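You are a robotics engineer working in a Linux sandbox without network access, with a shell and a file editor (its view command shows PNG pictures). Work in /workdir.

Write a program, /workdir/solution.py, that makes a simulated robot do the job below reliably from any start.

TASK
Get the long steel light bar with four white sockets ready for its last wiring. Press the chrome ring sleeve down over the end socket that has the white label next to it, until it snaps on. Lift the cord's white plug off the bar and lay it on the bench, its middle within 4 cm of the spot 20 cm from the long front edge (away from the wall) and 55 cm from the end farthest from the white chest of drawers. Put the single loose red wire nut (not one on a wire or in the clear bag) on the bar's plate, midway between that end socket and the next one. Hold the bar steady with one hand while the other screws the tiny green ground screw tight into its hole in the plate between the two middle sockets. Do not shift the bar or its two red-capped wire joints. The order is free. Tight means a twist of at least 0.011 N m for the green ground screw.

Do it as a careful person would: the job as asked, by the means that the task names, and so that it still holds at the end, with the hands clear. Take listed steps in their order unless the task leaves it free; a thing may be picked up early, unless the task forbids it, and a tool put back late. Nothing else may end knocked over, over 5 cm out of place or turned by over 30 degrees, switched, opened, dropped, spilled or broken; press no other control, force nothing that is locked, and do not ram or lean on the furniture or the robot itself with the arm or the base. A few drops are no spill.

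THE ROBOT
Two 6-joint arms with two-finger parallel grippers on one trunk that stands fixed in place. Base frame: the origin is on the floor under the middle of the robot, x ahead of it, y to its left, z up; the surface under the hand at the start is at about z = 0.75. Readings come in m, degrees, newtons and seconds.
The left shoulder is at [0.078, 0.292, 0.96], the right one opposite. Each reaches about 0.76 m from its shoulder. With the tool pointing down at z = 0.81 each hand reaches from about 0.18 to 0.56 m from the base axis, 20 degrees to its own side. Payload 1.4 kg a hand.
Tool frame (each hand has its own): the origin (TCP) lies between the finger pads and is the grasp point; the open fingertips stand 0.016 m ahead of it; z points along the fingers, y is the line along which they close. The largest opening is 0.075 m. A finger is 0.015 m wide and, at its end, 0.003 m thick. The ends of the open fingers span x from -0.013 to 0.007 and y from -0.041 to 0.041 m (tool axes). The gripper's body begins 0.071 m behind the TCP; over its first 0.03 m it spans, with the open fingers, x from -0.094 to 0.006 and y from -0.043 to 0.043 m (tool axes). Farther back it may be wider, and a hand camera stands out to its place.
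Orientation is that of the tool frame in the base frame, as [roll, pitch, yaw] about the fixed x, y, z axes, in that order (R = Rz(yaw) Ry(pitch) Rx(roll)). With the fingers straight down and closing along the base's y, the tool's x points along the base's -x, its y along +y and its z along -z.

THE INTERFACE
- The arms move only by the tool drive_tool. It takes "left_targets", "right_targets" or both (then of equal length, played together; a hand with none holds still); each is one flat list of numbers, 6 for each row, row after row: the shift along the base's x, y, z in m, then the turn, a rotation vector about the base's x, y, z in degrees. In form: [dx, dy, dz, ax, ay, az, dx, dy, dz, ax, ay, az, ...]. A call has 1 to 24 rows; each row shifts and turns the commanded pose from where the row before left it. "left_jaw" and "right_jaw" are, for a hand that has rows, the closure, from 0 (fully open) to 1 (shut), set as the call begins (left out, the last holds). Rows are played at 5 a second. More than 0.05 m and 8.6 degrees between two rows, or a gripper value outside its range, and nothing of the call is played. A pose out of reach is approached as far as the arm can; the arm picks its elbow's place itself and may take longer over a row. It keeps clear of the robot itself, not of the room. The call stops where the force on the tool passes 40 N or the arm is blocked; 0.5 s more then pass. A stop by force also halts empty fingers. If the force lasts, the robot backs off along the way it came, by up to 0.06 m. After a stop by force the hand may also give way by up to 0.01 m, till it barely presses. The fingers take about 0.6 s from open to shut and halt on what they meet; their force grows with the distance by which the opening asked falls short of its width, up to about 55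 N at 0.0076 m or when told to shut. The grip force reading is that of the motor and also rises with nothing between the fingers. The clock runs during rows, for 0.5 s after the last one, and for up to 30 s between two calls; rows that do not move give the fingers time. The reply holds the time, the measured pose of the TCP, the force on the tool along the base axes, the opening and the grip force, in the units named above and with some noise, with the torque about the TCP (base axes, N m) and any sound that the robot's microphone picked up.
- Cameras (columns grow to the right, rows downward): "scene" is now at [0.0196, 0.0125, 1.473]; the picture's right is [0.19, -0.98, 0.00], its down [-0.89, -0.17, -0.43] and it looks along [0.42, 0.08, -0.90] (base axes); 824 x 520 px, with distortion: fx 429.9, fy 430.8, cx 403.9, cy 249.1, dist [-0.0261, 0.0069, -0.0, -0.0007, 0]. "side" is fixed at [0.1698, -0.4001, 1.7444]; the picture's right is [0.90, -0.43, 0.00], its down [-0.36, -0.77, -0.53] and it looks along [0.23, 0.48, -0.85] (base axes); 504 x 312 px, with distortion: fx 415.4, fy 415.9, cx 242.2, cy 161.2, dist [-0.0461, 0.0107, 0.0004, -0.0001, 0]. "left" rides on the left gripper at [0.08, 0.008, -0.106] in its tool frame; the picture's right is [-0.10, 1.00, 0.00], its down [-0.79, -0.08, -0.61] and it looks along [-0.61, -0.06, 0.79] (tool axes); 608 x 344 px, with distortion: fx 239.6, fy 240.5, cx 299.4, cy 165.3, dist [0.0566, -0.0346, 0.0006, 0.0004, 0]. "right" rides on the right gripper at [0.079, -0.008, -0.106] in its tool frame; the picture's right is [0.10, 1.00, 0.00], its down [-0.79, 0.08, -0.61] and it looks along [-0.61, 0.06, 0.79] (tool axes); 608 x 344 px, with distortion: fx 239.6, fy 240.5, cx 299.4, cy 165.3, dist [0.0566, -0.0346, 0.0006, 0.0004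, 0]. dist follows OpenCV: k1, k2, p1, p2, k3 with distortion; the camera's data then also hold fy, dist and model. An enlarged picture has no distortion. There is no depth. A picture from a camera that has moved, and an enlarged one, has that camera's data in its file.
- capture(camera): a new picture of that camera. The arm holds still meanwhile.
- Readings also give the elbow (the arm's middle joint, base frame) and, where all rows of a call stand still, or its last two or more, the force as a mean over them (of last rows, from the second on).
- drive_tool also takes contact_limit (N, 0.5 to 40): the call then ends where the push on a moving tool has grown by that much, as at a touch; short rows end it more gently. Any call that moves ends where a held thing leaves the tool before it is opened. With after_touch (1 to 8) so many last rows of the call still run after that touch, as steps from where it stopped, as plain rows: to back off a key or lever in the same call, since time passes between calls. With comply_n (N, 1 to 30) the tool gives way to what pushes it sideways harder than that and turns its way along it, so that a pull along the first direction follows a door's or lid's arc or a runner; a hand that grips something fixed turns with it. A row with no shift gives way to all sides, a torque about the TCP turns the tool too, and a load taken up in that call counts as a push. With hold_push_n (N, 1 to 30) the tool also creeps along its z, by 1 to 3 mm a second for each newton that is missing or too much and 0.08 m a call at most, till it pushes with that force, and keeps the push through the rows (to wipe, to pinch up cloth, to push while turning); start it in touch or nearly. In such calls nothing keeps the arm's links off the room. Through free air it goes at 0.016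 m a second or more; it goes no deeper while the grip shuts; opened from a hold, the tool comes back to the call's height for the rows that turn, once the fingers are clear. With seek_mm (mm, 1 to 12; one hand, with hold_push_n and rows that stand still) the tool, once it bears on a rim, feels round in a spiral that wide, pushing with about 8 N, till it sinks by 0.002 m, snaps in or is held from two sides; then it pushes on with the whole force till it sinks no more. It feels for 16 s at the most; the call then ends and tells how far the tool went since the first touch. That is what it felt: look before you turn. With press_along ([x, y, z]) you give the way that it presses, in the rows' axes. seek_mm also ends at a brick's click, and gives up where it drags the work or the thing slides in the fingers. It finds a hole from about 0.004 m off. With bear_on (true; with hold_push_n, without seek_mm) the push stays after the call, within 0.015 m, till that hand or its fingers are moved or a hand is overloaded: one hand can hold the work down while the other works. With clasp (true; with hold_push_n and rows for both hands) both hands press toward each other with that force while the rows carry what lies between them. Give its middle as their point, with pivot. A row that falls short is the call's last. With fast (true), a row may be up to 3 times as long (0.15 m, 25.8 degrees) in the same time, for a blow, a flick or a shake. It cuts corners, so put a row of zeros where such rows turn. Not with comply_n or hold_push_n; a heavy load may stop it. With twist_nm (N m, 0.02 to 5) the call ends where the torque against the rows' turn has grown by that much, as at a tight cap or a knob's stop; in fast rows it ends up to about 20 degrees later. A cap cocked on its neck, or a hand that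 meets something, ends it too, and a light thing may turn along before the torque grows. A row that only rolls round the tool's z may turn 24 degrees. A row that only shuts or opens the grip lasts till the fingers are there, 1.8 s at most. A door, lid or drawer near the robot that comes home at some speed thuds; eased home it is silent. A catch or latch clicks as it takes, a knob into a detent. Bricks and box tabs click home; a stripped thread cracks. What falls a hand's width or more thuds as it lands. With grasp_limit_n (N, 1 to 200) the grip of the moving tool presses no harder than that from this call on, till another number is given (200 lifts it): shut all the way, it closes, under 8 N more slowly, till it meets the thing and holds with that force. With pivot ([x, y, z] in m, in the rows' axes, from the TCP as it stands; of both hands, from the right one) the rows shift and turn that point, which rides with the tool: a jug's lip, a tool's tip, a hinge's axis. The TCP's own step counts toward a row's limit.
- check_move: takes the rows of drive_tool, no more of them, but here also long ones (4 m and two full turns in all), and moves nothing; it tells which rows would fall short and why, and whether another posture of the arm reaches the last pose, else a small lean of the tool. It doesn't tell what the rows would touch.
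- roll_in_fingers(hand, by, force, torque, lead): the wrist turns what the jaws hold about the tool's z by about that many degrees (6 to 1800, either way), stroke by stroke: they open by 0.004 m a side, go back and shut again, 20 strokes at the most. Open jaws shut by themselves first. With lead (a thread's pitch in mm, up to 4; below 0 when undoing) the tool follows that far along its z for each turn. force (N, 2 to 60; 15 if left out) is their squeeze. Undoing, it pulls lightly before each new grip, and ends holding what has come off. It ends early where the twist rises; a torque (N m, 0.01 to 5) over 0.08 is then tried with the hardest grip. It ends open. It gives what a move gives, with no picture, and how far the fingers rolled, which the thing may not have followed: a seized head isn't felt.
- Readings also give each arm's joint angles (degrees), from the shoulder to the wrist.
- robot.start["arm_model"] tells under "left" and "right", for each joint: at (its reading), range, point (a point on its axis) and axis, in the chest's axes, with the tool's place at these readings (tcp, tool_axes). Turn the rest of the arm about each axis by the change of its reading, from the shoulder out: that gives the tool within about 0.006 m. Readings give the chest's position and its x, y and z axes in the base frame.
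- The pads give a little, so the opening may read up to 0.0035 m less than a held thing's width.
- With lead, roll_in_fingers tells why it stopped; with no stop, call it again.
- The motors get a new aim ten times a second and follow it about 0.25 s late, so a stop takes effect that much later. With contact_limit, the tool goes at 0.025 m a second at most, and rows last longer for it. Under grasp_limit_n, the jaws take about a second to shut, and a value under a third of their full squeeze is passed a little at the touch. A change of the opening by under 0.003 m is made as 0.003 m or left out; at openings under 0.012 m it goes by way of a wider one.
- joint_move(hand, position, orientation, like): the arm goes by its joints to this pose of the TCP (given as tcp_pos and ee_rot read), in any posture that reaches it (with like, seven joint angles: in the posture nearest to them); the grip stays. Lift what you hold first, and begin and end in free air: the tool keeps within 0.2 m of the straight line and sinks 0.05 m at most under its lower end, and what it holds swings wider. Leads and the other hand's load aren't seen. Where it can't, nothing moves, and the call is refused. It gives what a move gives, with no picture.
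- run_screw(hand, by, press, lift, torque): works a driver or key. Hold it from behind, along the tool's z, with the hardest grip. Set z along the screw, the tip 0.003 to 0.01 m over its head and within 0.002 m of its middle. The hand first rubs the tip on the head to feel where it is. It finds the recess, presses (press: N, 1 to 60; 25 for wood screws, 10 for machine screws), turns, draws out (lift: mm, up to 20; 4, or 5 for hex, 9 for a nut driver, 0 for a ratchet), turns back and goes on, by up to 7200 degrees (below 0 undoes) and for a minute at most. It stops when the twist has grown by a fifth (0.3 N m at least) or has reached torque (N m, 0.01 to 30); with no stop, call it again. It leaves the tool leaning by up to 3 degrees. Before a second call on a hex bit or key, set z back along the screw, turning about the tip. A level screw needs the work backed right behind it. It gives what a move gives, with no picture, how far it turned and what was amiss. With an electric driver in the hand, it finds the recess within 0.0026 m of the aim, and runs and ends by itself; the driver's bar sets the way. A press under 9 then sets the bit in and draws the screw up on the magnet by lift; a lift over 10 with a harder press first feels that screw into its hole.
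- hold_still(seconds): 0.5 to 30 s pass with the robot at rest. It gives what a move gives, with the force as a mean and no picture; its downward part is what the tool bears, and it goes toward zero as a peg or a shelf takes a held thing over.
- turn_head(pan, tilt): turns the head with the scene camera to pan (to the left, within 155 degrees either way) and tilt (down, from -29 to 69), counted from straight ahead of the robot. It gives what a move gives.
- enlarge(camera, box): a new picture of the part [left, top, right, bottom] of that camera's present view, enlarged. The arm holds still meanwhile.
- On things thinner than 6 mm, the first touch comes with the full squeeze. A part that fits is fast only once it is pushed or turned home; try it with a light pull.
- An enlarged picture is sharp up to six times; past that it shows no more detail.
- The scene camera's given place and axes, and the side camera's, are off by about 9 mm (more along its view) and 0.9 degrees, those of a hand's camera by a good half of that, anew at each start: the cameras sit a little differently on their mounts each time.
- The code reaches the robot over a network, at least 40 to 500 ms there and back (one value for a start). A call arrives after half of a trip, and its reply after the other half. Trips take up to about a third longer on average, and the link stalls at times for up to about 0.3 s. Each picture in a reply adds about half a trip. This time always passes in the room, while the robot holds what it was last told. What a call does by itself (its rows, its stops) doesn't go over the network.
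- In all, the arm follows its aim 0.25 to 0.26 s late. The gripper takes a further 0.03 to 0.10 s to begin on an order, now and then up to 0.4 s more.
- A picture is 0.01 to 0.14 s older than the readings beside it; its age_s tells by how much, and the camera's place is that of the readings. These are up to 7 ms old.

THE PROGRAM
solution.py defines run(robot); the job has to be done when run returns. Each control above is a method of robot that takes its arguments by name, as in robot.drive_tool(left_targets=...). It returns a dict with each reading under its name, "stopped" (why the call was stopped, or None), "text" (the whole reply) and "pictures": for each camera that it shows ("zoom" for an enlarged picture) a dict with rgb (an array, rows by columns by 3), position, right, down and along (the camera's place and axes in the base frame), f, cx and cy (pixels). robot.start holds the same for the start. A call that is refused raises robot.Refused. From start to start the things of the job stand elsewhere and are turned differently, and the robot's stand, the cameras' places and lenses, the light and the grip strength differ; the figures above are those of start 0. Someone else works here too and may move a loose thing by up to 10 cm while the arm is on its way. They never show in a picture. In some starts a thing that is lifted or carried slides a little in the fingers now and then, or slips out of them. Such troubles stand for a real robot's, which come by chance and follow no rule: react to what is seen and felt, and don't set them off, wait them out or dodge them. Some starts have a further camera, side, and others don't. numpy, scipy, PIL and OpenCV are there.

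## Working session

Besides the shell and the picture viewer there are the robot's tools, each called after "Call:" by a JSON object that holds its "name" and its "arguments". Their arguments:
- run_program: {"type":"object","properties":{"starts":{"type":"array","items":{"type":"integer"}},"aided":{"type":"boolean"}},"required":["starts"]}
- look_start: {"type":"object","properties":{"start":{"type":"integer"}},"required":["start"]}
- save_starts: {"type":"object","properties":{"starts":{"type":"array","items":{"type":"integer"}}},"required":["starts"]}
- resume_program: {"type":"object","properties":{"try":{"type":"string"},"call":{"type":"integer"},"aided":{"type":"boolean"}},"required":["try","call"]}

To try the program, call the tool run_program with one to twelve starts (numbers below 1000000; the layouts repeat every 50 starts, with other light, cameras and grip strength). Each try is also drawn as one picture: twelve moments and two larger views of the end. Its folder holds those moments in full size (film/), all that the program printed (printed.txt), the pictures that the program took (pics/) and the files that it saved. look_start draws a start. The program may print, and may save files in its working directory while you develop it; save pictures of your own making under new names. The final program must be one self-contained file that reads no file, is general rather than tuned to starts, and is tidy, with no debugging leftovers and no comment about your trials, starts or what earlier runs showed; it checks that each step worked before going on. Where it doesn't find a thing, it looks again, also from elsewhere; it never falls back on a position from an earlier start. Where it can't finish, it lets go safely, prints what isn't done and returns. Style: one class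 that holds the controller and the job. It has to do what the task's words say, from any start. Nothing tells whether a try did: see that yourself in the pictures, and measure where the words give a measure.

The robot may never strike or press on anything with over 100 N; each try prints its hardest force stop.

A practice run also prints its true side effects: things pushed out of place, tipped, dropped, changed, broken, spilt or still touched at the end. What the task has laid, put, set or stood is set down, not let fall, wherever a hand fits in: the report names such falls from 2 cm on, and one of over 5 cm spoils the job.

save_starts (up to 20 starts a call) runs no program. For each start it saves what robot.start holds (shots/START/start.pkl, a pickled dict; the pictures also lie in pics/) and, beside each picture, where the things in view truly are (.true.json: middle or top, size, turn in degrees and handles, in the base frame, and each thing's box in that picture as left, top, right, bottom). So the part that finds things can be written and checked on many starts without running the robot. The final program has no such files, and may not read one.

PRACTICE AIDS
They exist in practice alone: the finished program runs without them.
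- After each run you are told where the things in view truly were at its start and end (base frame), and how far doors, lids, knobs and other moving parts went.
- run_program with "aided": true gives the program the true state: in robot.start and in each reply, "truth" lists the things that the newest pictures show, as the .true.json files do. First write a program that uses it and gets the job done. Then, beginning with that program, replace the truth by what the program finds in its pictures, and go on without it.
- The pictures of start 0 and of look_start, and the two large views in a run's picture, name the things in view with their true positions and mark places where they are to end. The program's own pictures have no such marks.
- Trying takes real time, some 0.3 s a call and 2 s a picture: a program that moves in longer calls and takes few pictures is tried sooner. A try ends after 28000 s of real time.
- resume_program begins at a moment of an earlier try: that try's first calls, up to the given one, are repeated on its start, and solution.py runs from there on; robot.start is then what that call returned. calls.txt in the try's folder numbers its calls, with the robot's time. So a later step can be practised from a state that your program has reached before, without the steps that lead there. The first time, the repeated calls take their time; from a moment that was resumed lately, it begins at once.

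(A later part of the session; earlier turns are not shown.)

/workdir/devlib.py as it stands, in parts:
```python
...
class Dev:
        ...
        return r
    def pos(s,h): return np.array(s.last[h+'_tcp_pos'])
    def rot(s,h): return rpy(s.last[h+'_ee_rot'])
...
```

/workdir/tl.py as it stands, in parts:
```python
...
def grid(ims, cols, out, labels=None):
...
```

View /workdir/v/a.png

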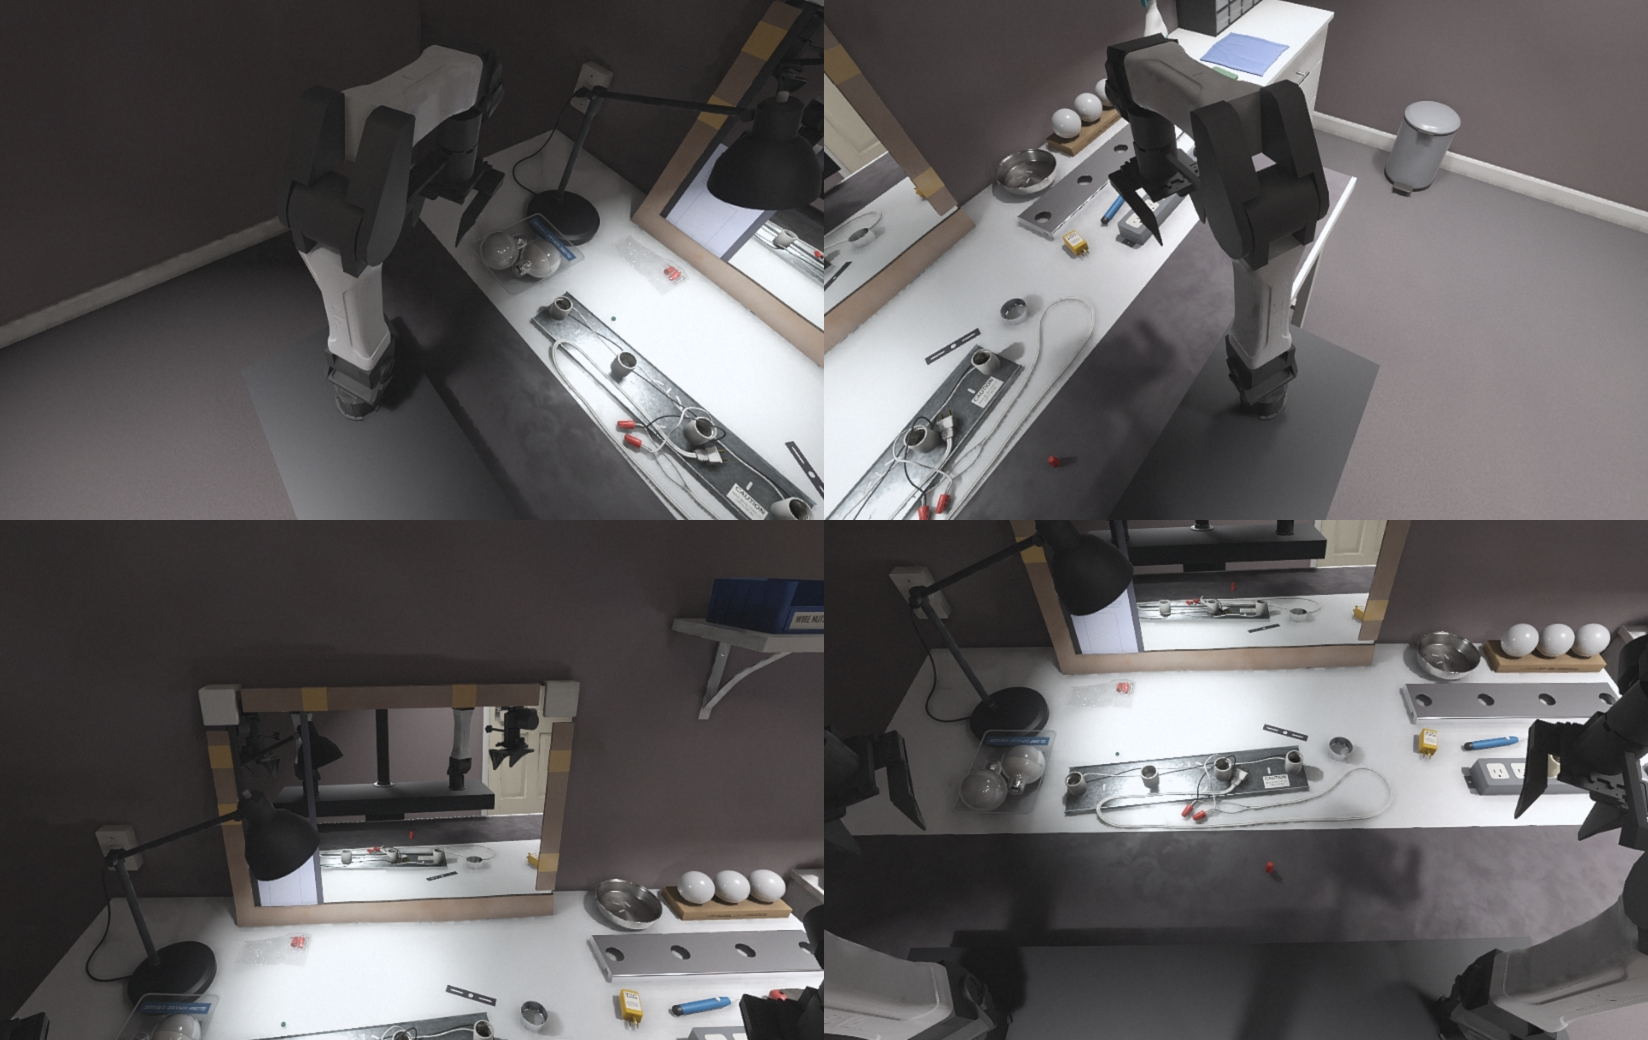

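View /workdir/v/b.png

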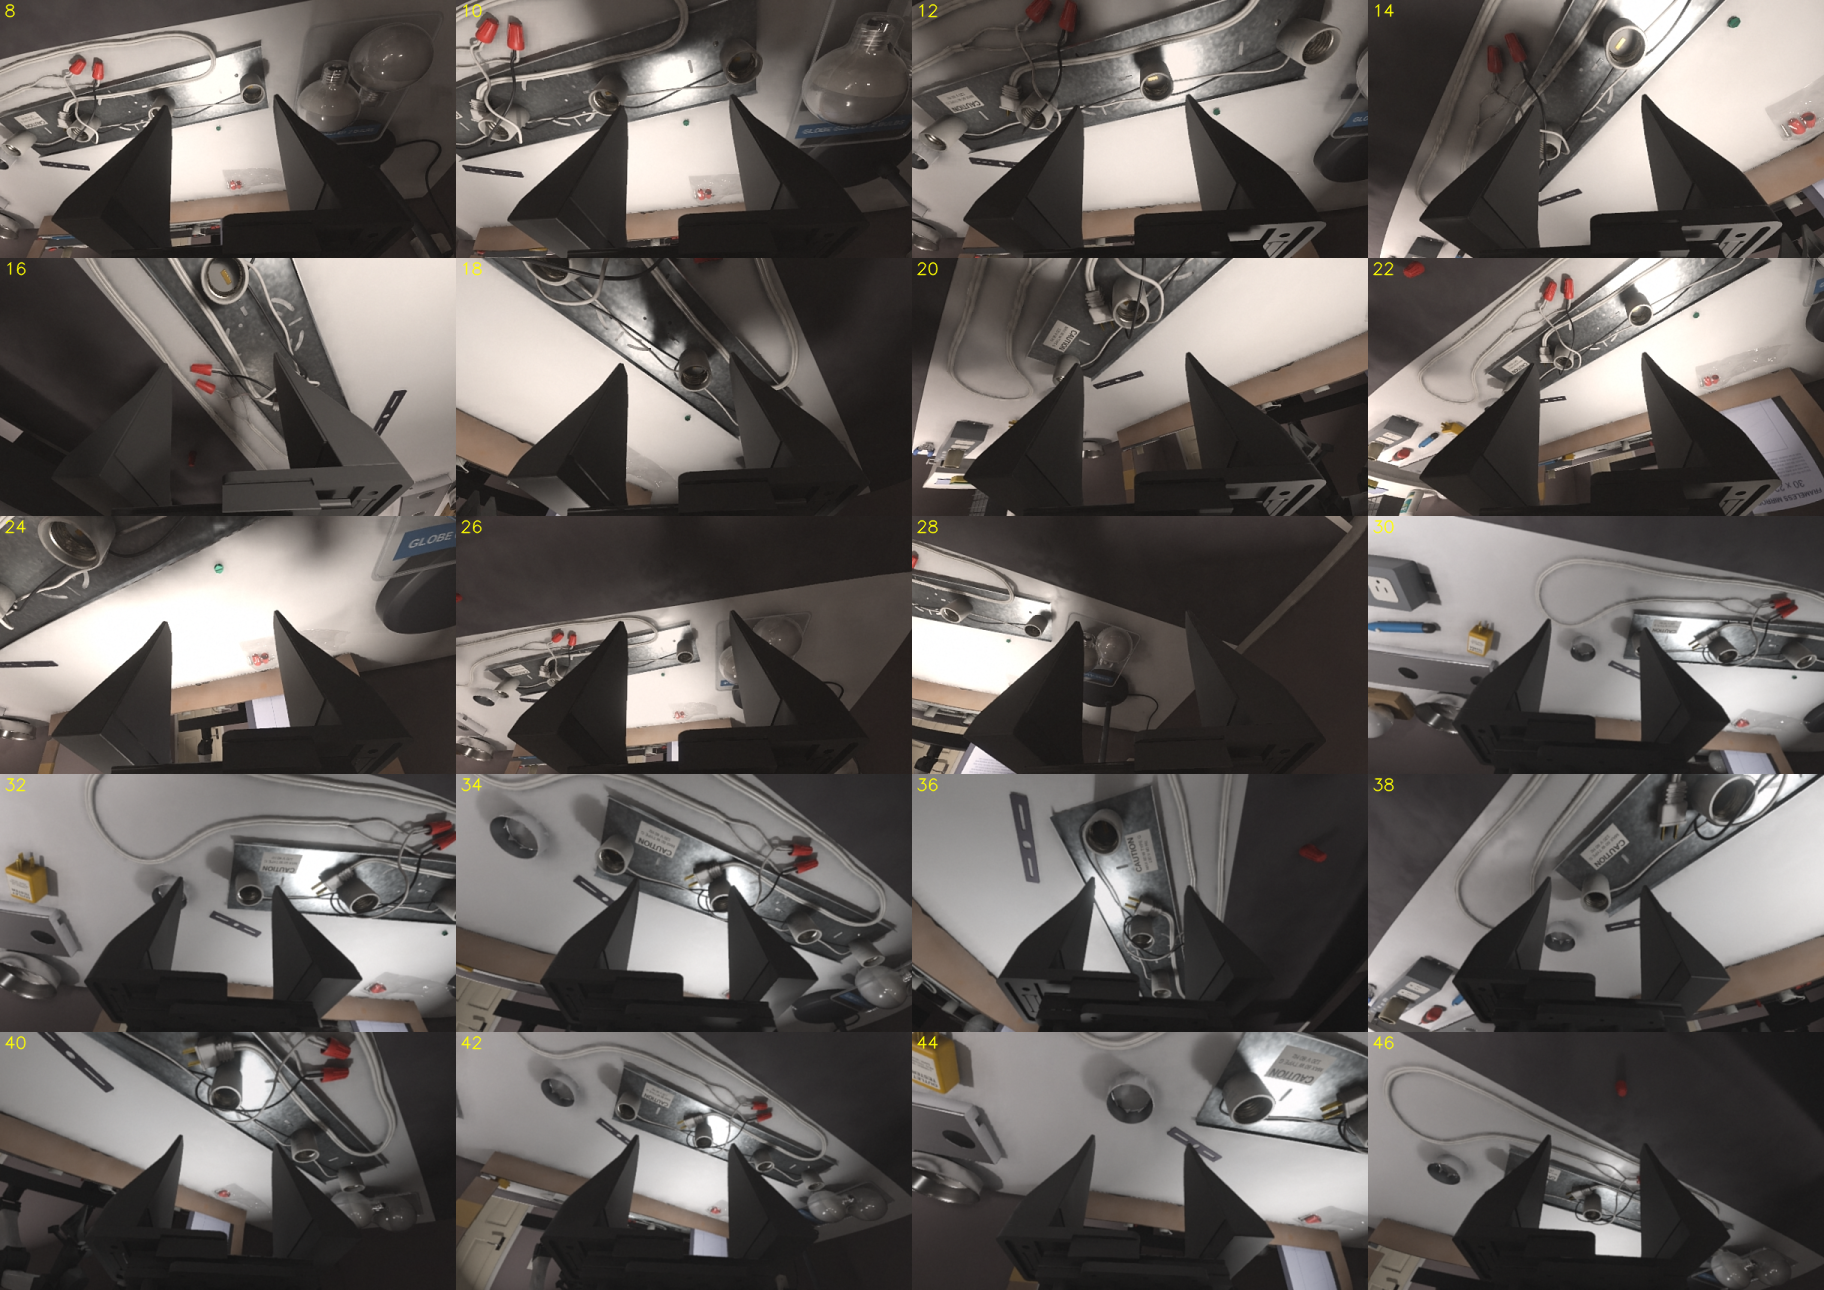

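```bash
cd /workdir; cat > ortho.py <<'EOF'
from tl import *
from devlib import *
def projd(p,X):
    d=np.asarray(X)-p['position']; z=d@p['along']; x=(d@p['right'])/z; y=(d@p['down'])/z
    if 'dist' in p:
        k1,k2,p1,p2,k3=p['dist']; r2=x*x+y*y; f=1+k1*r2+k2*r2*r2
        x,y=x*f+2*p1*x*y+p2*(r2+2*x*x),y*f+p1*(r2+2*y*y)+2*p2*x*y
    return np.stack([p['cx']+p['f']*x,p['cy']+p.get('fy',p['f'])*y],-1)
C0=np.array([0.50675,0.0695,0.75]); a=np.radians(-84.2); U=np.array([np.cos(a),np.sin(a),0]); V=np.array([-U[1],U[0],0]); Z=np.array([0,0,1.])
def ortho(p,z,u0,u1,v0,v1,res):
    u,v=np.meshgrid(np.arange(u0,u1,res),np.arange(v1,v0,-res))
    X=C0+u[...,None]*U+v[...,None]*V+z*Z
    m=projd(p,X).astype(np.float32)
    return cv2.remap(p['rgb'][...,::-1],m[...,0],m[...,1],cv2.INTER_CUBIC)
EOF
python3 -c "
from ortho import *
log=pickle.load(open('runs/007_start0/log.pkl','rb'))
ims=[ortho(log[i][1],0.002,-.27,.27,-.08,.09,0.0003) for i in range(4,8)]
o=ims[0].copy()
for k in range(1,4): o[:,k*450:]=ims[k][:,k*450:]
o=(255*(o/255.)**0.7).astype(np.uint8)
cv2.imwrite('v/a.png',o)
"
```

```text
(no output)
```

View /workdir/v/a.png

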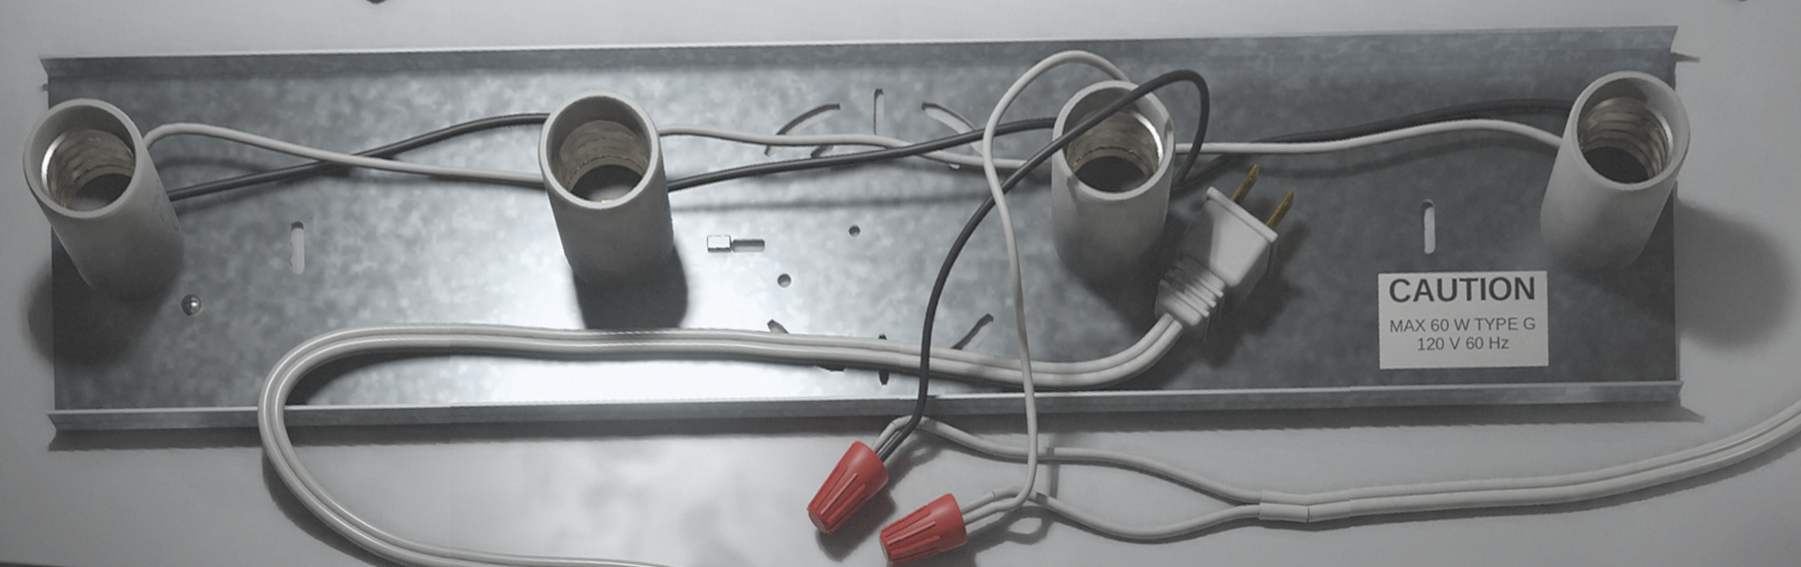

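```bash
cd /workdir; cat > barm.py <<'EOF'
from ortho import *
import scipy.optimize as so, scipy.ndimage as ndi
# bar model, mm in bar frame (u,v,z)
PAR=dict(H=36.,Ro=17.5,Ri=14.8,W=53.,F=9.,Lh=241.,zp=1.5,sp=145.,hu=-24.,hv=-15.,hr=2.,gu=-3.,gv=-.5,gr=1.6,l0=152.,l1=202.,m0=-44.,m1=-16.,su=167.5,sv=-2.5,sl=8.,sw=1.8,s2u=-168.,s2v=-2.5)
def circ(c,r,n):
    t=np.linspace(0,2*np.pi,n,endpoint=False)+.1
    return np.c_[c[0]+r*np.cos(t),c[1]+r*np.sin(t),np.full(n,c[2])],np.c_[-np.sin(t),np.cos(t),0*t]
def line(a,b,n):
    a=np.array(a,float);b=np.array(b,float);t=(np.arange(n)+.5)/n
    return a+(b-a)*t[:,None],np.tile((b-a)/np.linalg.norm(b-a),(n,1))
def model(P):
    E=[];ids=[]
    def add(n,e): E.append(e); ids.extend([n]*len(e[0]))
    for k in (-1.5,-.5,.5,1.5):
        add('Ro',circ((k*P['sp'],0,P['H']),P['Ro'],28)); add('Ri',circ((k*P['sp'],0,P['H']),P['Ri'],28))
    for s in(-1,1):
        add('fl%d'%s,line((-P['Lh'],s*P['W'],P['F']),(P['Lh'],s*P['W'],P['F']),70))
        add('end',line((s*P['Lh'],-45,P['zp']),(s*P['Lh'],45,P['zp']),14))
    add('hole',circ((P['hu'],P['hv'],P['zp']),P['hr'],10)); add('hole2',circ((P['gu'],P['gv'],P['zp']),P['gr'],8))
    c=[(P['l0'],P['m0']),(P['l1'],P['m0']),(P['l1'],P['m1']),(P['l0'],P['m1'])]
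    for i in range(4): add('label',line((*c[i],P['zp']),(*c[(i+1)%4],P['zp']),10 if i%2==0 else 6))
    for su,sv in((P['su'],P['sv']),(P['s2u'],P['s2v'])):
        for s in(-1,1): add('slot',line((su+s*P['sw'],sv-6,P['zp']),(su+s*P['sw'],sv+6,P['zp']),4))
    X=np.vstack([e[0] for e in E])/1000; T=np.vstack([e[1] for e in E]); B=np.array([U,V,Z])
    return C0+X@B,T@B,np.array(ids)
def moved(p,x):
    q=dict(p); R=Rot.from_rotvec(x[3:6])
    q['position']=p['position']+x[:3]
    for k in('right','down','along'): q[k]=R.apply(p[k])
    return q
def draw(p,X,s=1,col=(0,255,0),im=None):
    if im is None: im=cv2.resize((255*(p['rgb'][...,::-1]/255.)**.7).astype(np.uint8),None,fx=s,fy=s,interpolation=cv2.INTER_CUBIC)
    X=X[(X-p['position'])@p['along']>0.02]
    for u,v in (projd(p,X)+.5)*s-.5:
        if abs(u)<5000 and abs(v)<5000: cv2.circle(im,(int(round(u)),int(round(v))),1,col,-1)
    return im
EOF
python3 -c "
from barm import *
log=pickle.load(open('runs/007_start0/log.pkl','rb'))
X,T,ids=model(PAR)
sel=[8,12,14,16,18,20,32,36,44]
grid([draw(log[i][1],X) for i in sel],3,'v/a.png',sel)
"
```

```text
(no output)
```

View /workdir/v/a.png

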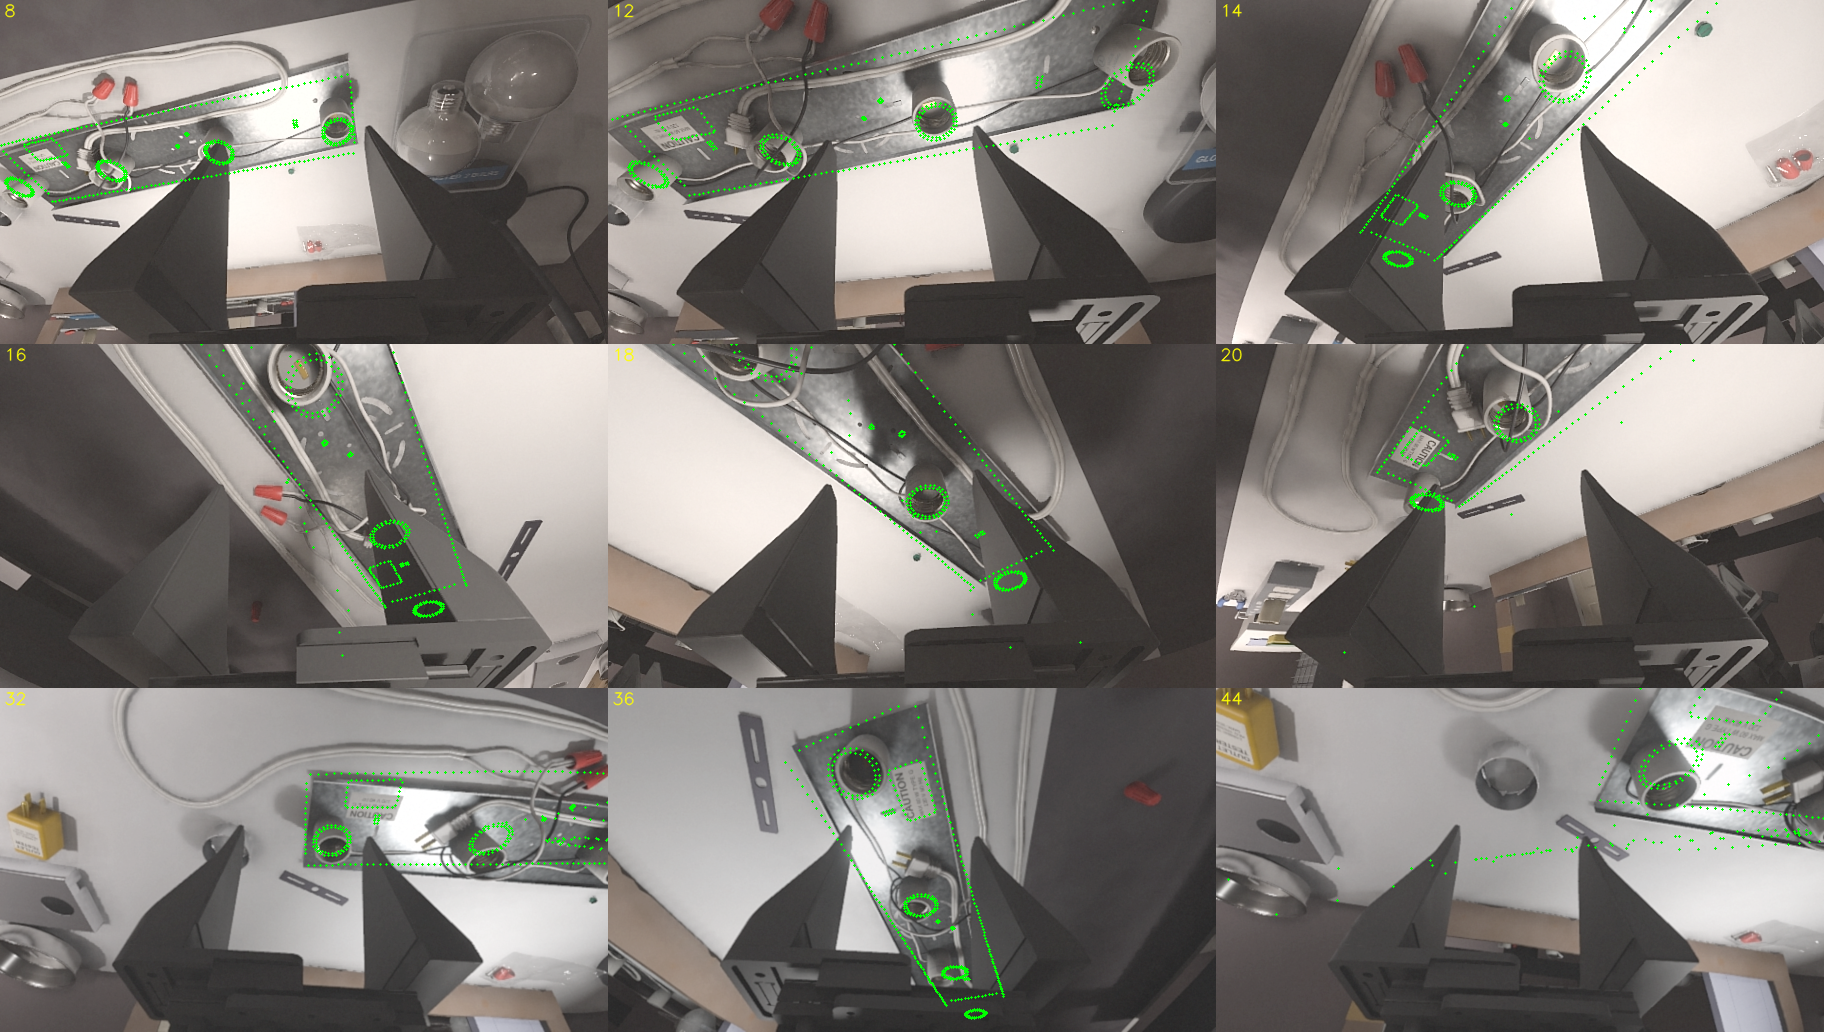

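```bash
cd /workdir; cat > trk.py <<'EOF'
from barm import *
import time
OPEN_L=np.array([(222,132),(236,150),(238,316),(288,314),(290,280),(374,276),(358,120),(374,118),(460,192),(560,290),(608,344),(60,344),(60,290),(150,200)])
def gmask(p,h,base):
    """True where the gripper hides the view."""
    P=OPEN_L.astype(float).copy()
    if h=='right': P=np.array([(246,130),(250,270),(330,276),(332,310),(356,312),(356,140),(374,138),(450,215),(495,280),(480,344),(100,344),(100,270),(170,190),(228,130)],float)
    P=(P-[base['cx'],base['cy']])*p['f']/base['f']+[p['cx'],p['cy']]
    m=np.zeros(p['rgb'].shape[:2],np.uint8); cv2.fillPoly(m,[P.astype(np.int32)],1); return m>0
class Edges:
    def __init__(s,p,mask=None,sig=0.8):
        g=np.sqrt(p['rgb'].astype(np.float32).mean(2)+4); g=cv2.GaussianBlur(g,(0,0),sig)
        s.gx=cv2.Sobel(g,cv2.CV_32F,1,0,ksize=3)/8; s.gy=cv2.Sobel(g,cv2.CV_32F,0,1,ksize=3)/8
        s.mask=np.zeros(g.shape,bool) if mask is None else mask
        s.gx[s.mask]=0; s.gy[s.mask]=0
        n=s.gx**2+s.gy**2+0.15**2
        s.T=np.dstack([(s.gx**2-s.gy**2)/n,2*s.gx*s.gy/n]); s.h,s.w=g.shape
def camM(p): return np.array([p['right'],p['down'],p['along']])
def pix(p,C):
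    z=np.maximum(C[...,2],1e-3); x=C[...,0]/z; y=C[...,1]/z
    if 'dist' in p:
        k1,k2,p1,p2,_=p['dist']; r2=np.minimum(x*x+y*y,2.5); f=1+k1*r2+k2*r2*r2
        x,y=x*f+2*p1*x*y+p2*(r2+2*x*x),y*f+p1*(r2+2*y*y)+2*p2*x*y
    return np.stack([p['cx']+p['f']*x,p['cy']+p.get('fy',p['f'])*y],-1)
def tocam(p,X,x,piv):
    """x: (n,6) camera shifts and turns about piv"""
    R=Rot.from_rotvec(x[:,3:]).as_matrix(); M=camM(p)@R.transpose(0,2,1)
    pos=piv+(R@(p['position']-piv))+x[:,:3]
    return (X[None]-pos[:,None]).astype(np.float32)@M.transpose(0,2,1).astype(np.float32)
def apply(p,x,piv):
    q=dict(p); R=Rot.from_rotvec(x[3:]); q['position']=piv+R.apply(p['position']-piv)+x[:3]
    for k in('right','down','along'): q[k]=R.apply(p[k])
    return q
def normals(p,X,T):
    M=camM(p); a=pix(p,(X-p['position'])@M.T); b=pix(p,(X+1e-4*T-p['position'])@M.T); t=b-a; L=np.linalg.norm(t,axis=1)+1e-9
    return a,np.c_[-t[:,1],t[:,0]]/L[:,None],L*1e4
def score(p,E,X,T,w,xs,piv,sig):
    a,n,_=normals(p,X,T); o=np.c_[n[:,0]**2-n[:,1]**2,2*n[:,0]*n[:,1]]*w[:,None]
    B=cv2.GaussianBlur(E.T,(0,0),sig); uv=pix(p,tocam(p,X,xs,piv)).astype(np.float32)
    v=cv2.remap(B,uv[...,0],uv[...,1],cv2.INTER_LINEAR)
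    return (v*o[None]).sum((1,2))
def search(p,E,X,T,w,piv,sd,rng,k=1.):
    a,n,L=normals(p,X,T); ok=((X-p['position'])@p['along']>0.03)&(a[:,0]>-40)&(a[:,0]<E.w+40)&(a[:,1]>-40)&(a[:,1]<E.h+40)
    X,T,w=X[ok],T[ok],w[ok]*np.sqrt(L[ok]/np.median(L[ok]))
    xs=rng.normal(size=(6000,6))*sd; xs[0]=0; step=0.35
    for sig,keep,m in((4,300,10),(3,200,12),(2.2,120,16),(1.6,60,24),(1.1,30,30),(0.8,10,60),(0.6,5,0)):
        sc=score(p,E,X,T,w,xs,piv,sig*k); sc=sc/sc.max()-0.004*((xs/sd)**2).sum(1); top=xs[np.argsort(-sc)[:keep]]
        if m==0: return top[0]
        d=top[rng.integers(keep,size=keep*m)]-top[rng.integers(keep,size=keep*m)]
        xs=np.vstack([top,np.repeat(top,m,0)+0.25*d*rng.random((keep*m,1))+rng.normal(size=(keep*m,6))*sd*step*rng.random((keep*m,1))]); step*=0.6
def measure(p,E,X,T,rad):
    a,n,L=normals(p,X,T); t=np.arange(-rad,rad+.01,.25); uv=(a[:,None]+n[:,None]*t[None,:,None]).astype(np.float32)
    gx=cv2.remap(E.gx,uv[...,0],uv[...,1],cv2.INTER_CUBIC); gy=cv2.remap(E.gy,uv[...,0],uv[...,1],cv2.INTER_CUBIC)
    gn=np.abs(gx*n[:,:1]+gy*n[:,1:]); gt=np.abs(gx*n[:,1:]-gy*n[:,:1])
    pk=np.zeros_like(gn,bool); pk[:,1:-1]=(gn[:,1:-1]>=gn[:,:-2])&(gn[:,1:-1]>gn[:,2:]); pk&=(gn>2*gt)&(gn>0.05)
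    s=np.where(pk,np.sqrt(gn)*np.exp(-.5*(t/(0.7*rad))**2),0); i=s.argmax(1); ok=(s.max(1)>0)&((X-p['position'])@p['along']>0.03)
    ai=np.round(a).astype(int); vis=(ai[:,0]>2)&(ai[:,0]<E.w-3)&(ai[:,1]>2)&(ai[:,1]<E.h-3)&((X-p['position'])@p['along']>0.03); vis[vis]&=~E.mask[ai[vis,1],ai[vis,0]]
    return a+n*t[i][:,None],n,ok&vis,vis
def refine(p,E,X,T,w,x,piv,sd,rads=(3,2,1.5,1.5)):
    for rad in rads:
        m,n,ok,vis=measure(apply(p,x,piv),E,X,T,rad)
        for it in range(3):
            xs=np.vstack([x,x+np.eye(6)*1e-3]); r=((pix(p,tocam(p,X[ok],xs,piv))-m[ok])*n[ok]).sum(2)
            J=(r[1:]-r[0]).T/1e-3; W=w[ok]/(1+(r[0]/0.5)**2)/0.7**2
            H=J.T@(J*W[:,None])+np.diag(1/sd**2); x=x-np.linalg.solve(H,J.T@(W*r[0])+x/sd**2)
    return x,(np.abs(r[0])<0.7).sum(),vis.sum(),np.linalg.inv(H)
def weights(ids): return np.array([{'Ro':1.5,'Ri':1.5,'hole':1,'hole2':.7,'label':1.5,'slot':1,'end':1}.get(i,.6) for i in ids])
if __name__=='__main__':
    log=pickle.load(open('runs/007_start0/log.pkl','rb')); X,T,ids=model(PAR); w=weights(ids); ims=[];lab=[];res={}
    sd=np.array([.005,.005,.005,.04,.04,.04])
    for i,(tag,p,L) in enumerate(log):
        if tag not in('left','right'): continue
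        t0=time.time(); piv=np.array(L[tag+'_tcp_pos']); E=Edges(p,gmask(p,tag,p))
        x=search(p,E,X,T,w,piv,sd,np.random.default_rng(0)); x,g,v,C=refine(p,E,X,T,w,x,piv,sd)
        print(i,tag,(x[:3]*1000).round(1),np.degrees(x[3:]).round(2),g,v,round(time.time()-t0,2)); res[i]=x
        ims.append(cv2.resize(draw(apply(p,x,piv),X),None,fx=.75,fy=.75,interpolation=cv2.INTER_AREA)); lab.append(i)
    grid(ims,4,'v/a.png',lab); pickle.dump(res,open('res7.pkl','wb'))
EOF
python3 trk.py
```

```text
8 left [  5.5   1.  -11.4] [ 1.19 -3.17 -3.41] 178 392 1.16
10 left [  6.2   3.5 -14.4] [ 1.25 -4.94 -3.26] 172 296 0.77
12 left [ 10.2   2.2 -14. ] [ 0.41 -0.59 -3.24] 167 420 0.84
14 left [ 7.4 -2.7  0.2] [-1.31 -0.42 -4.04] 99 185 0.64
16 left [ 1.6 -9.  -5.9] [-1.85 -0.17 -3.72] 81 134 0.59
18 left [ -3.1   9.1 -15.8] [ 1.46 -4.94 -3.61] 106 175 0.55
20 left [ 6.9 -3.2 -8.9] [ 0.89 -5.01 -3.57] 112 170 0.42
22 left [ -0.3  -5.8 -13.6] [ 1.37 -4.95 -3.34] 179 279 0.9
24 left [ 9.9  4.2 -3.8] [ 3.04 -2.14 -2.19] 80 124 0.38
26 left [ 7.  -3.6 -1.2] [ 1.44  0.03 -2.51] 125 295 0.79
28 left [-15.    2.3 -12.5] [ 2.66 -3.83 -1.87] 130 226 0.51
30 right [-10.7  -1.   -4.6] [-1.44 -1.89  3.83] 119 266 0.75
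32 right [-10.4  -5.4  -6.9] [-0.97 -4.26  4.69] 144 268 0.57
34 right [-3.8 -2.6 -2.3] [-1.64 -0.56  4.13] 174 389 0.95
36 right [-0.2  2.3 -2. ] [-1.61 -1.55  3.7 ] 117 287 0.76
38 right [-9.9  1.4 -5.5] [-0.73  0.72  5.41] 110 212 0.32
40 right [-7.7 -7.2 -3.7] [-2.81 -4.89  3.28] 138 272 0.63
42 right [-5.9  0.1 -4.1] [-2.14 -1.3   4.07] 187 393 0.8
44 right [-8.1 -8.  -5.4] [-0.07 -0.19  4.53] 81 171 0.37
46 right [-7.2  2.8 -9.4] [-2.18 -3.57  3.36] 75 134 1.06
```

View /workdir/v/a.png

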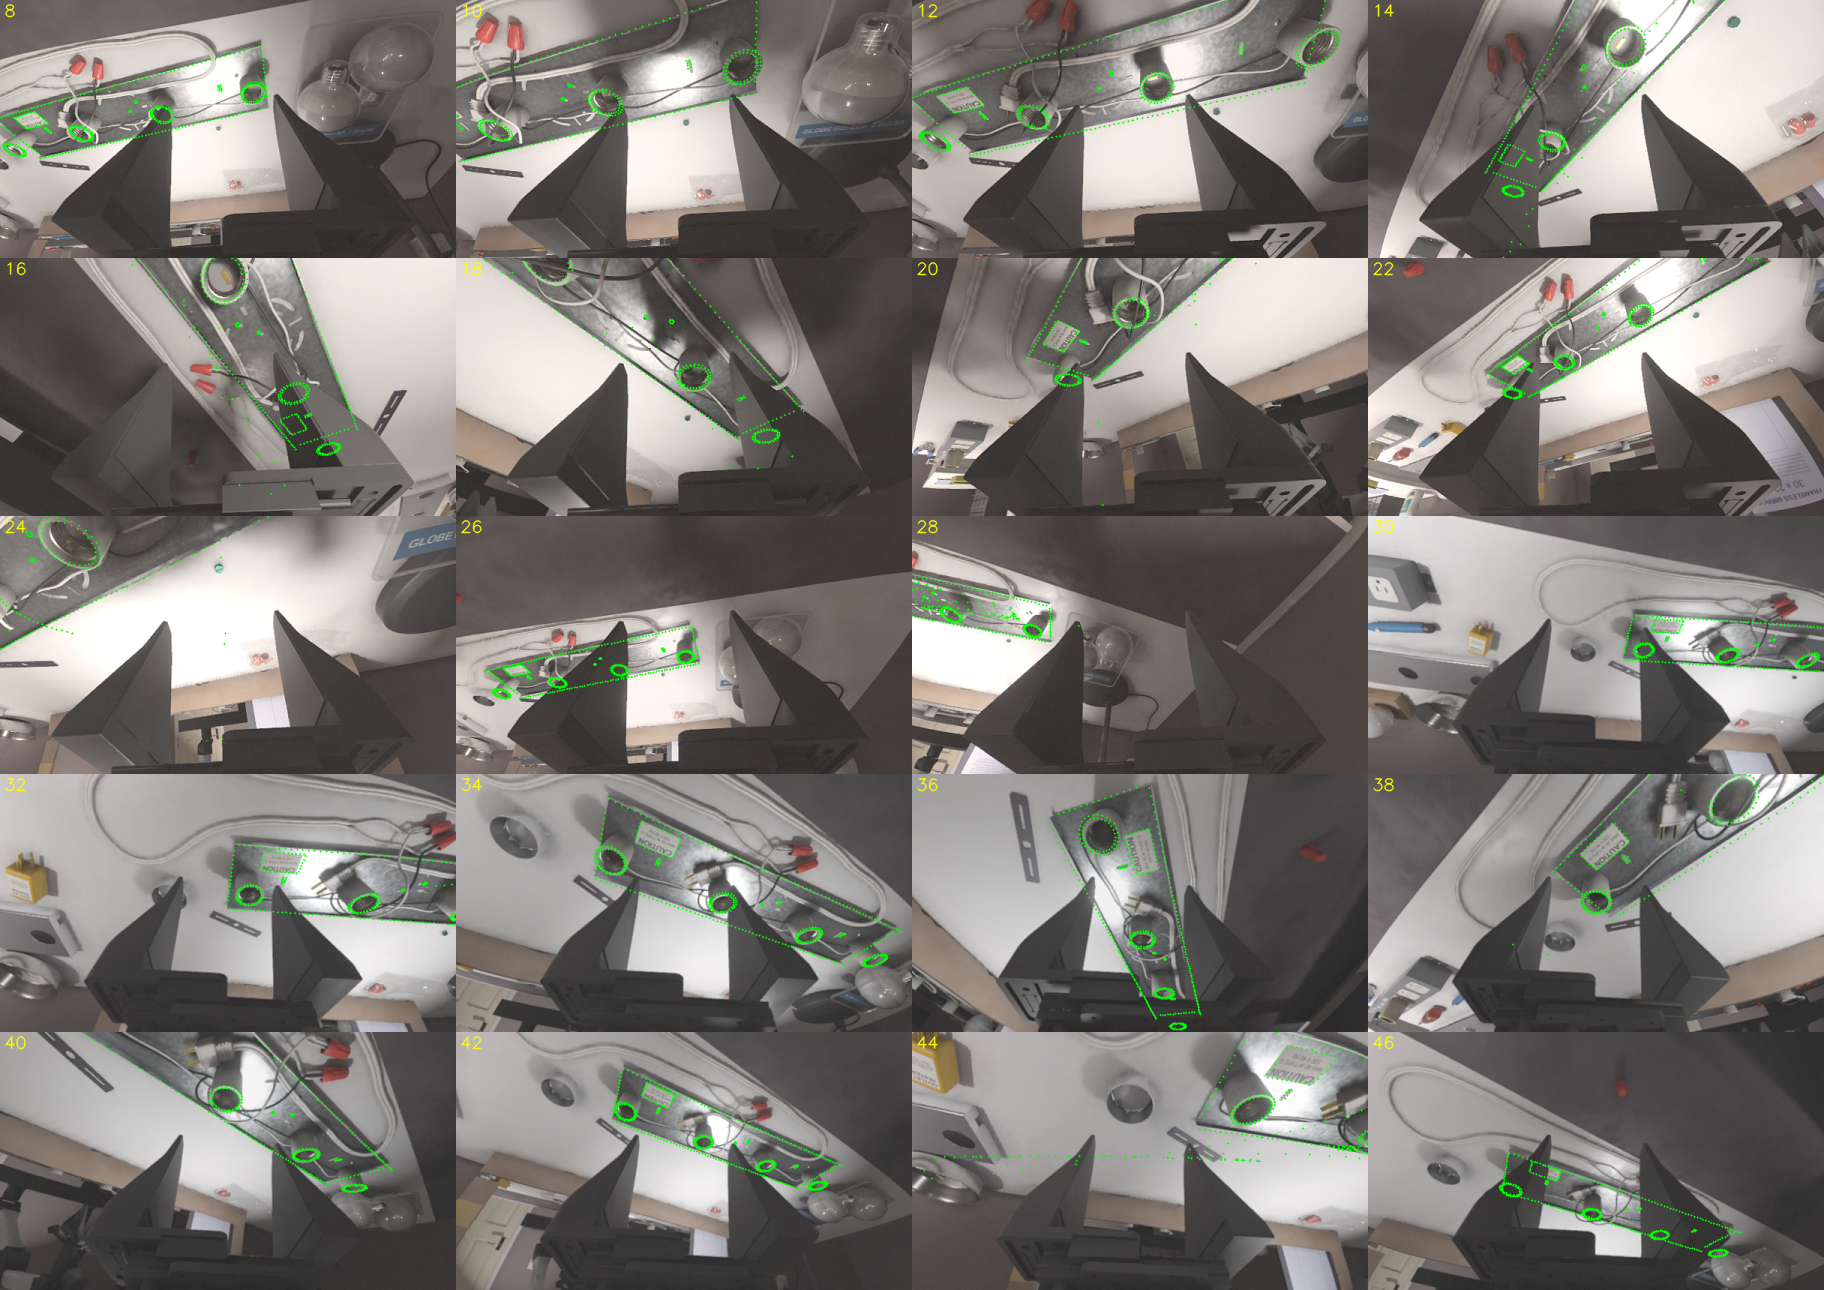

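```bash
cd /workdir; cat > ba.py <<'EOF'
from trk import *
import sys
log=pickle.load(open('runs/007_start0/log.pkl','rb'))
P=dict(PAR); P['H']=39.; P['F']=9.
views=[]
for i,(tag,p,L) in enumerate(log):
    if tag in('left','right') and i not in(28,46,26):
        pz=log[i+1][1]; views.append(dict(i=i,tag=tag,piv=np.array(L[tag+'_tcp_pos']),ims=[(p,Edges(p,gmask(p,tag,p))),(pz,Edges(pz,gmask(pz,tag,p)))],sd=np.array([.005,.005,.005,.03,.03,.04])))
views.append(dict(i=3,tag='scene',piv=log[3][1]['position'],ims=[(log[i][1],Edges(log[i][1])) for i in (3,4,5,6,7)],sd=np.array([.008,.008,.008,.012,.012,.012])))
free=[k for k in P if k not in('sp','zp')]
for rnd in range(3):
    X,T,ids=model(P); w=weights(ids)
    for v in views:
        v['x']=search(*v['ims'][0],X,T,w,v['piv'],v['sd'],np.random.default_rng(rnd)) if v['tag']!='scene' or rnd==0 else v['x']
    for rad in (4,3,3,2,2,1.5,1.5):
        X,T,ids=model(P); dX=[(model({**P,k:P[k]+.1})[0]-X)/.1 for k in free]
        n=len(free)+6*len(views); H=np.zeros((n,n)); b=np.zeros(n); H[:len(free),:len(free)]+=np.eye(len(free))/1.0**2; good=tot=0
        for vi,v in enumerate(views):
            idx=np.r_[np.arange(len(free)),len(free)+6*vi+np.arange(6)]; x=v['x']; piv=v['piv']; v['g']=[]
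            for p,E in v['ims']:
                zf=1 if 'dist' in p else (1.3 if v['tag']!='scene' else 2)
                m,nn,ok,vis=measure(apply(p,x,piv),E,X,T,rad*zf)
                if ok.sum()<5: continue
                xs=np.vstack([x,x+np.eye(6)*1e-3]); r=((pix(p,tocam(p,X[ok],xs,piv))-m[ok])*nn[ok]).sum(2)
                Jp=[(((pix(p,tocam(p,(X+.5*d)[ok],x[None],piv))-m[ok])*nn[ok]).sum(2)[0]-r[0])/.5 for d in dX]
                J=np.c_[np.array(Jp).T,(r[1:]-r[0]).T/1e-3]; W=w[ok]/(1+(r[0]/(rad*zf/3))**2)/0.7**2
                H[np.ix_(idx,idx)]+=J.T@(J*W[:,None]); b[idx]+=J.T@(W*r[0]); v['g'].append(round((abs(r[0])<.7).sum()/vis.sum(),2))
            j=idx[-6:]; H[j,j]+=1/v['sd']**2; b[j]+=x/v['sd']**2
        dx=-np.linalg.solve(H,b)
        for k,dd in zip(free,dx): P[k]+=dd
        for vi,v in enumerate(views): v['x']=v['x']+dx[len(free)+6*vi:][:6]
    print({k:round(float(x),2) for k,x in P.items()})
X,T,ids=model(P)
for v in views: print(v['i'],v['tag'],(v['x'][:3]*1000).round(1),np.degrees(v['x'][3:]).round(2),[float(g) for g in v['g']])
pickle.dump((P,[(v['i'],v['x'],v['piv']) for v in views]),open('ba7.pkl','wb'))
sel=[v for v in views if v['i'] in(12,14,18,36,38)]
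grid([draw(apply(v['ims'][1][0],v['x'],v['piv']),X,1.4) for v in sel]+[draw(apply(views[-1]['ims'][2][0],views[-1]['x'],views[-1]['piv']),X)[:481]],2,'v/a.png')
EOF
python3 ba.py
```

```text
{'H': 40.22, 'Ro': 16.79, 'Ri': 14.8, 'W': 52.31, 'F': 8.34, 'Lh': 241.1, 'zp': 1.5, 'sp': 145.0, 'hu': -23.61, 'hv': -12.6, 'hr': 1.99, 'gu': -4.04, 'gv': 0.61, 'gr': 1.08, 'l0': 152.95, 'l1': 203.16, 'm0': -41.9, 'm1': -13.66, 'su': 168.5, 'sv': -2.5, 'sl': 8.0, 'sw': 1.59, 's2u': -167.61, 's2v': -2.5}
{'H': 40.38, 'Ro': 16.74, 'Ri': 14.77, 'W': 52.22, 'F': 8.36, 'Lh': 241.09, 'zp': 1.5, 'sp': 145.0, 'hu': -23.56, 'hv': -12.52, 'hr': 2.0, 'gu': -4.05, 'gv': 2.0, 'gr': 0.01, 'l0': 152.98, 'l1': 203.2, 'm0': -41.8, 'm1': -13.59, 'su': 168.5, 'sv': -2.49, 'sl': 8.0, 'sw': 1.66, 's2u': -167.77, 's2v': -2.5}
{'H': 40.38, 'Ro': 16.73, 'Ri': 14.77, 'W': 52.24, 'F': 8.4, 'Lh': 241.08, 'zp': 1.5, 'sp': 145.0, 'hu': -23.59, 'hv': -12.45, 'hr': 1.99, 'gu': -3.99, 'gv': 2.39, 'gr': 0.0, 'l0': 152.97, 'l1': 203.2, 'm0': -41.78, 'm1': -13.55, 'su': 168.46, 'sv': -2.48, 'sl': 8.0, 'sw': 1.71, 's2u': -167.86, 's2v': -2.5}
8 left [  9.7   3.3 -12.7] [ 0.47 -1.82 -3.23] [0.55, 0.88]
10 left [ 10.3   3.3 -12.6] [ 0.48 -1.75 -3.22] [0.56, 0.75]
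12 left [ 12.    2.9 -11.3] [ 0.58 -0.48 -3.24] [0.43, 0.49]
14 left [ 8.6 -6.5 -8.1] [ 2.39 -2.2  -3.2 ] [0.51, 0.52]
16 left [  0.3 -11.1  -8. ] [ 0.29 -1.44 -3.21] [0.65, 0.66]
18 left [  0.2   7.8 -11.4] [ 1.43 -1.24 -3.29] [0.64, 0.52]
20 left [12.7 -5.9 -9. ] [ 1.39 -2.26 -2.86] [0.66, 0.7]
22 left [ 10.4  -4.8 -11. ] [ 0.95 -1.91 -3.47] [0.52, 0.85]
24 left [12.3  2.  -6. ] [ 2.39 -0.31 -2.37] [0.74, 0.45]
30 right [-7.7 -2.8  6.7] [-1.8   0.16  4.04] [0.54, 0.64]
32 right [-4.6 -5.5 -1.1] [-0.89 -0.64  4.9 ] [0.58, 0.84]
34 right [-2.2 -4.9 -1.3] [-1.05 -0.67  4.76] [0.55, 0.71]
36 right [ 3.1 -0.6 -0.8] [-0.85 -0.97  4.99] [0.56, 0.82]
38 right [-10.4   2.2  -2.1] [-1.04 -0.15  5.18] [0.58, 0.79]
40 right [-0.7 -6.1 -3. ] [-2.31 -1.72  4.14] [0.52, 0.71]
42 right [-4.  -3.3 -1.2] [-1.8  -0.97  4.88] [0.46, 0.77]
44 right [-6.6 -3.2 -1.3] [-2.29 -0.42  4.37] [0.76, 0.98]
3 scene [-11.1  -3.2  -5. ] [-0.04  0.26 -1.03] [0.52, 0.84, 0.86, 0.82, 0.82]
```

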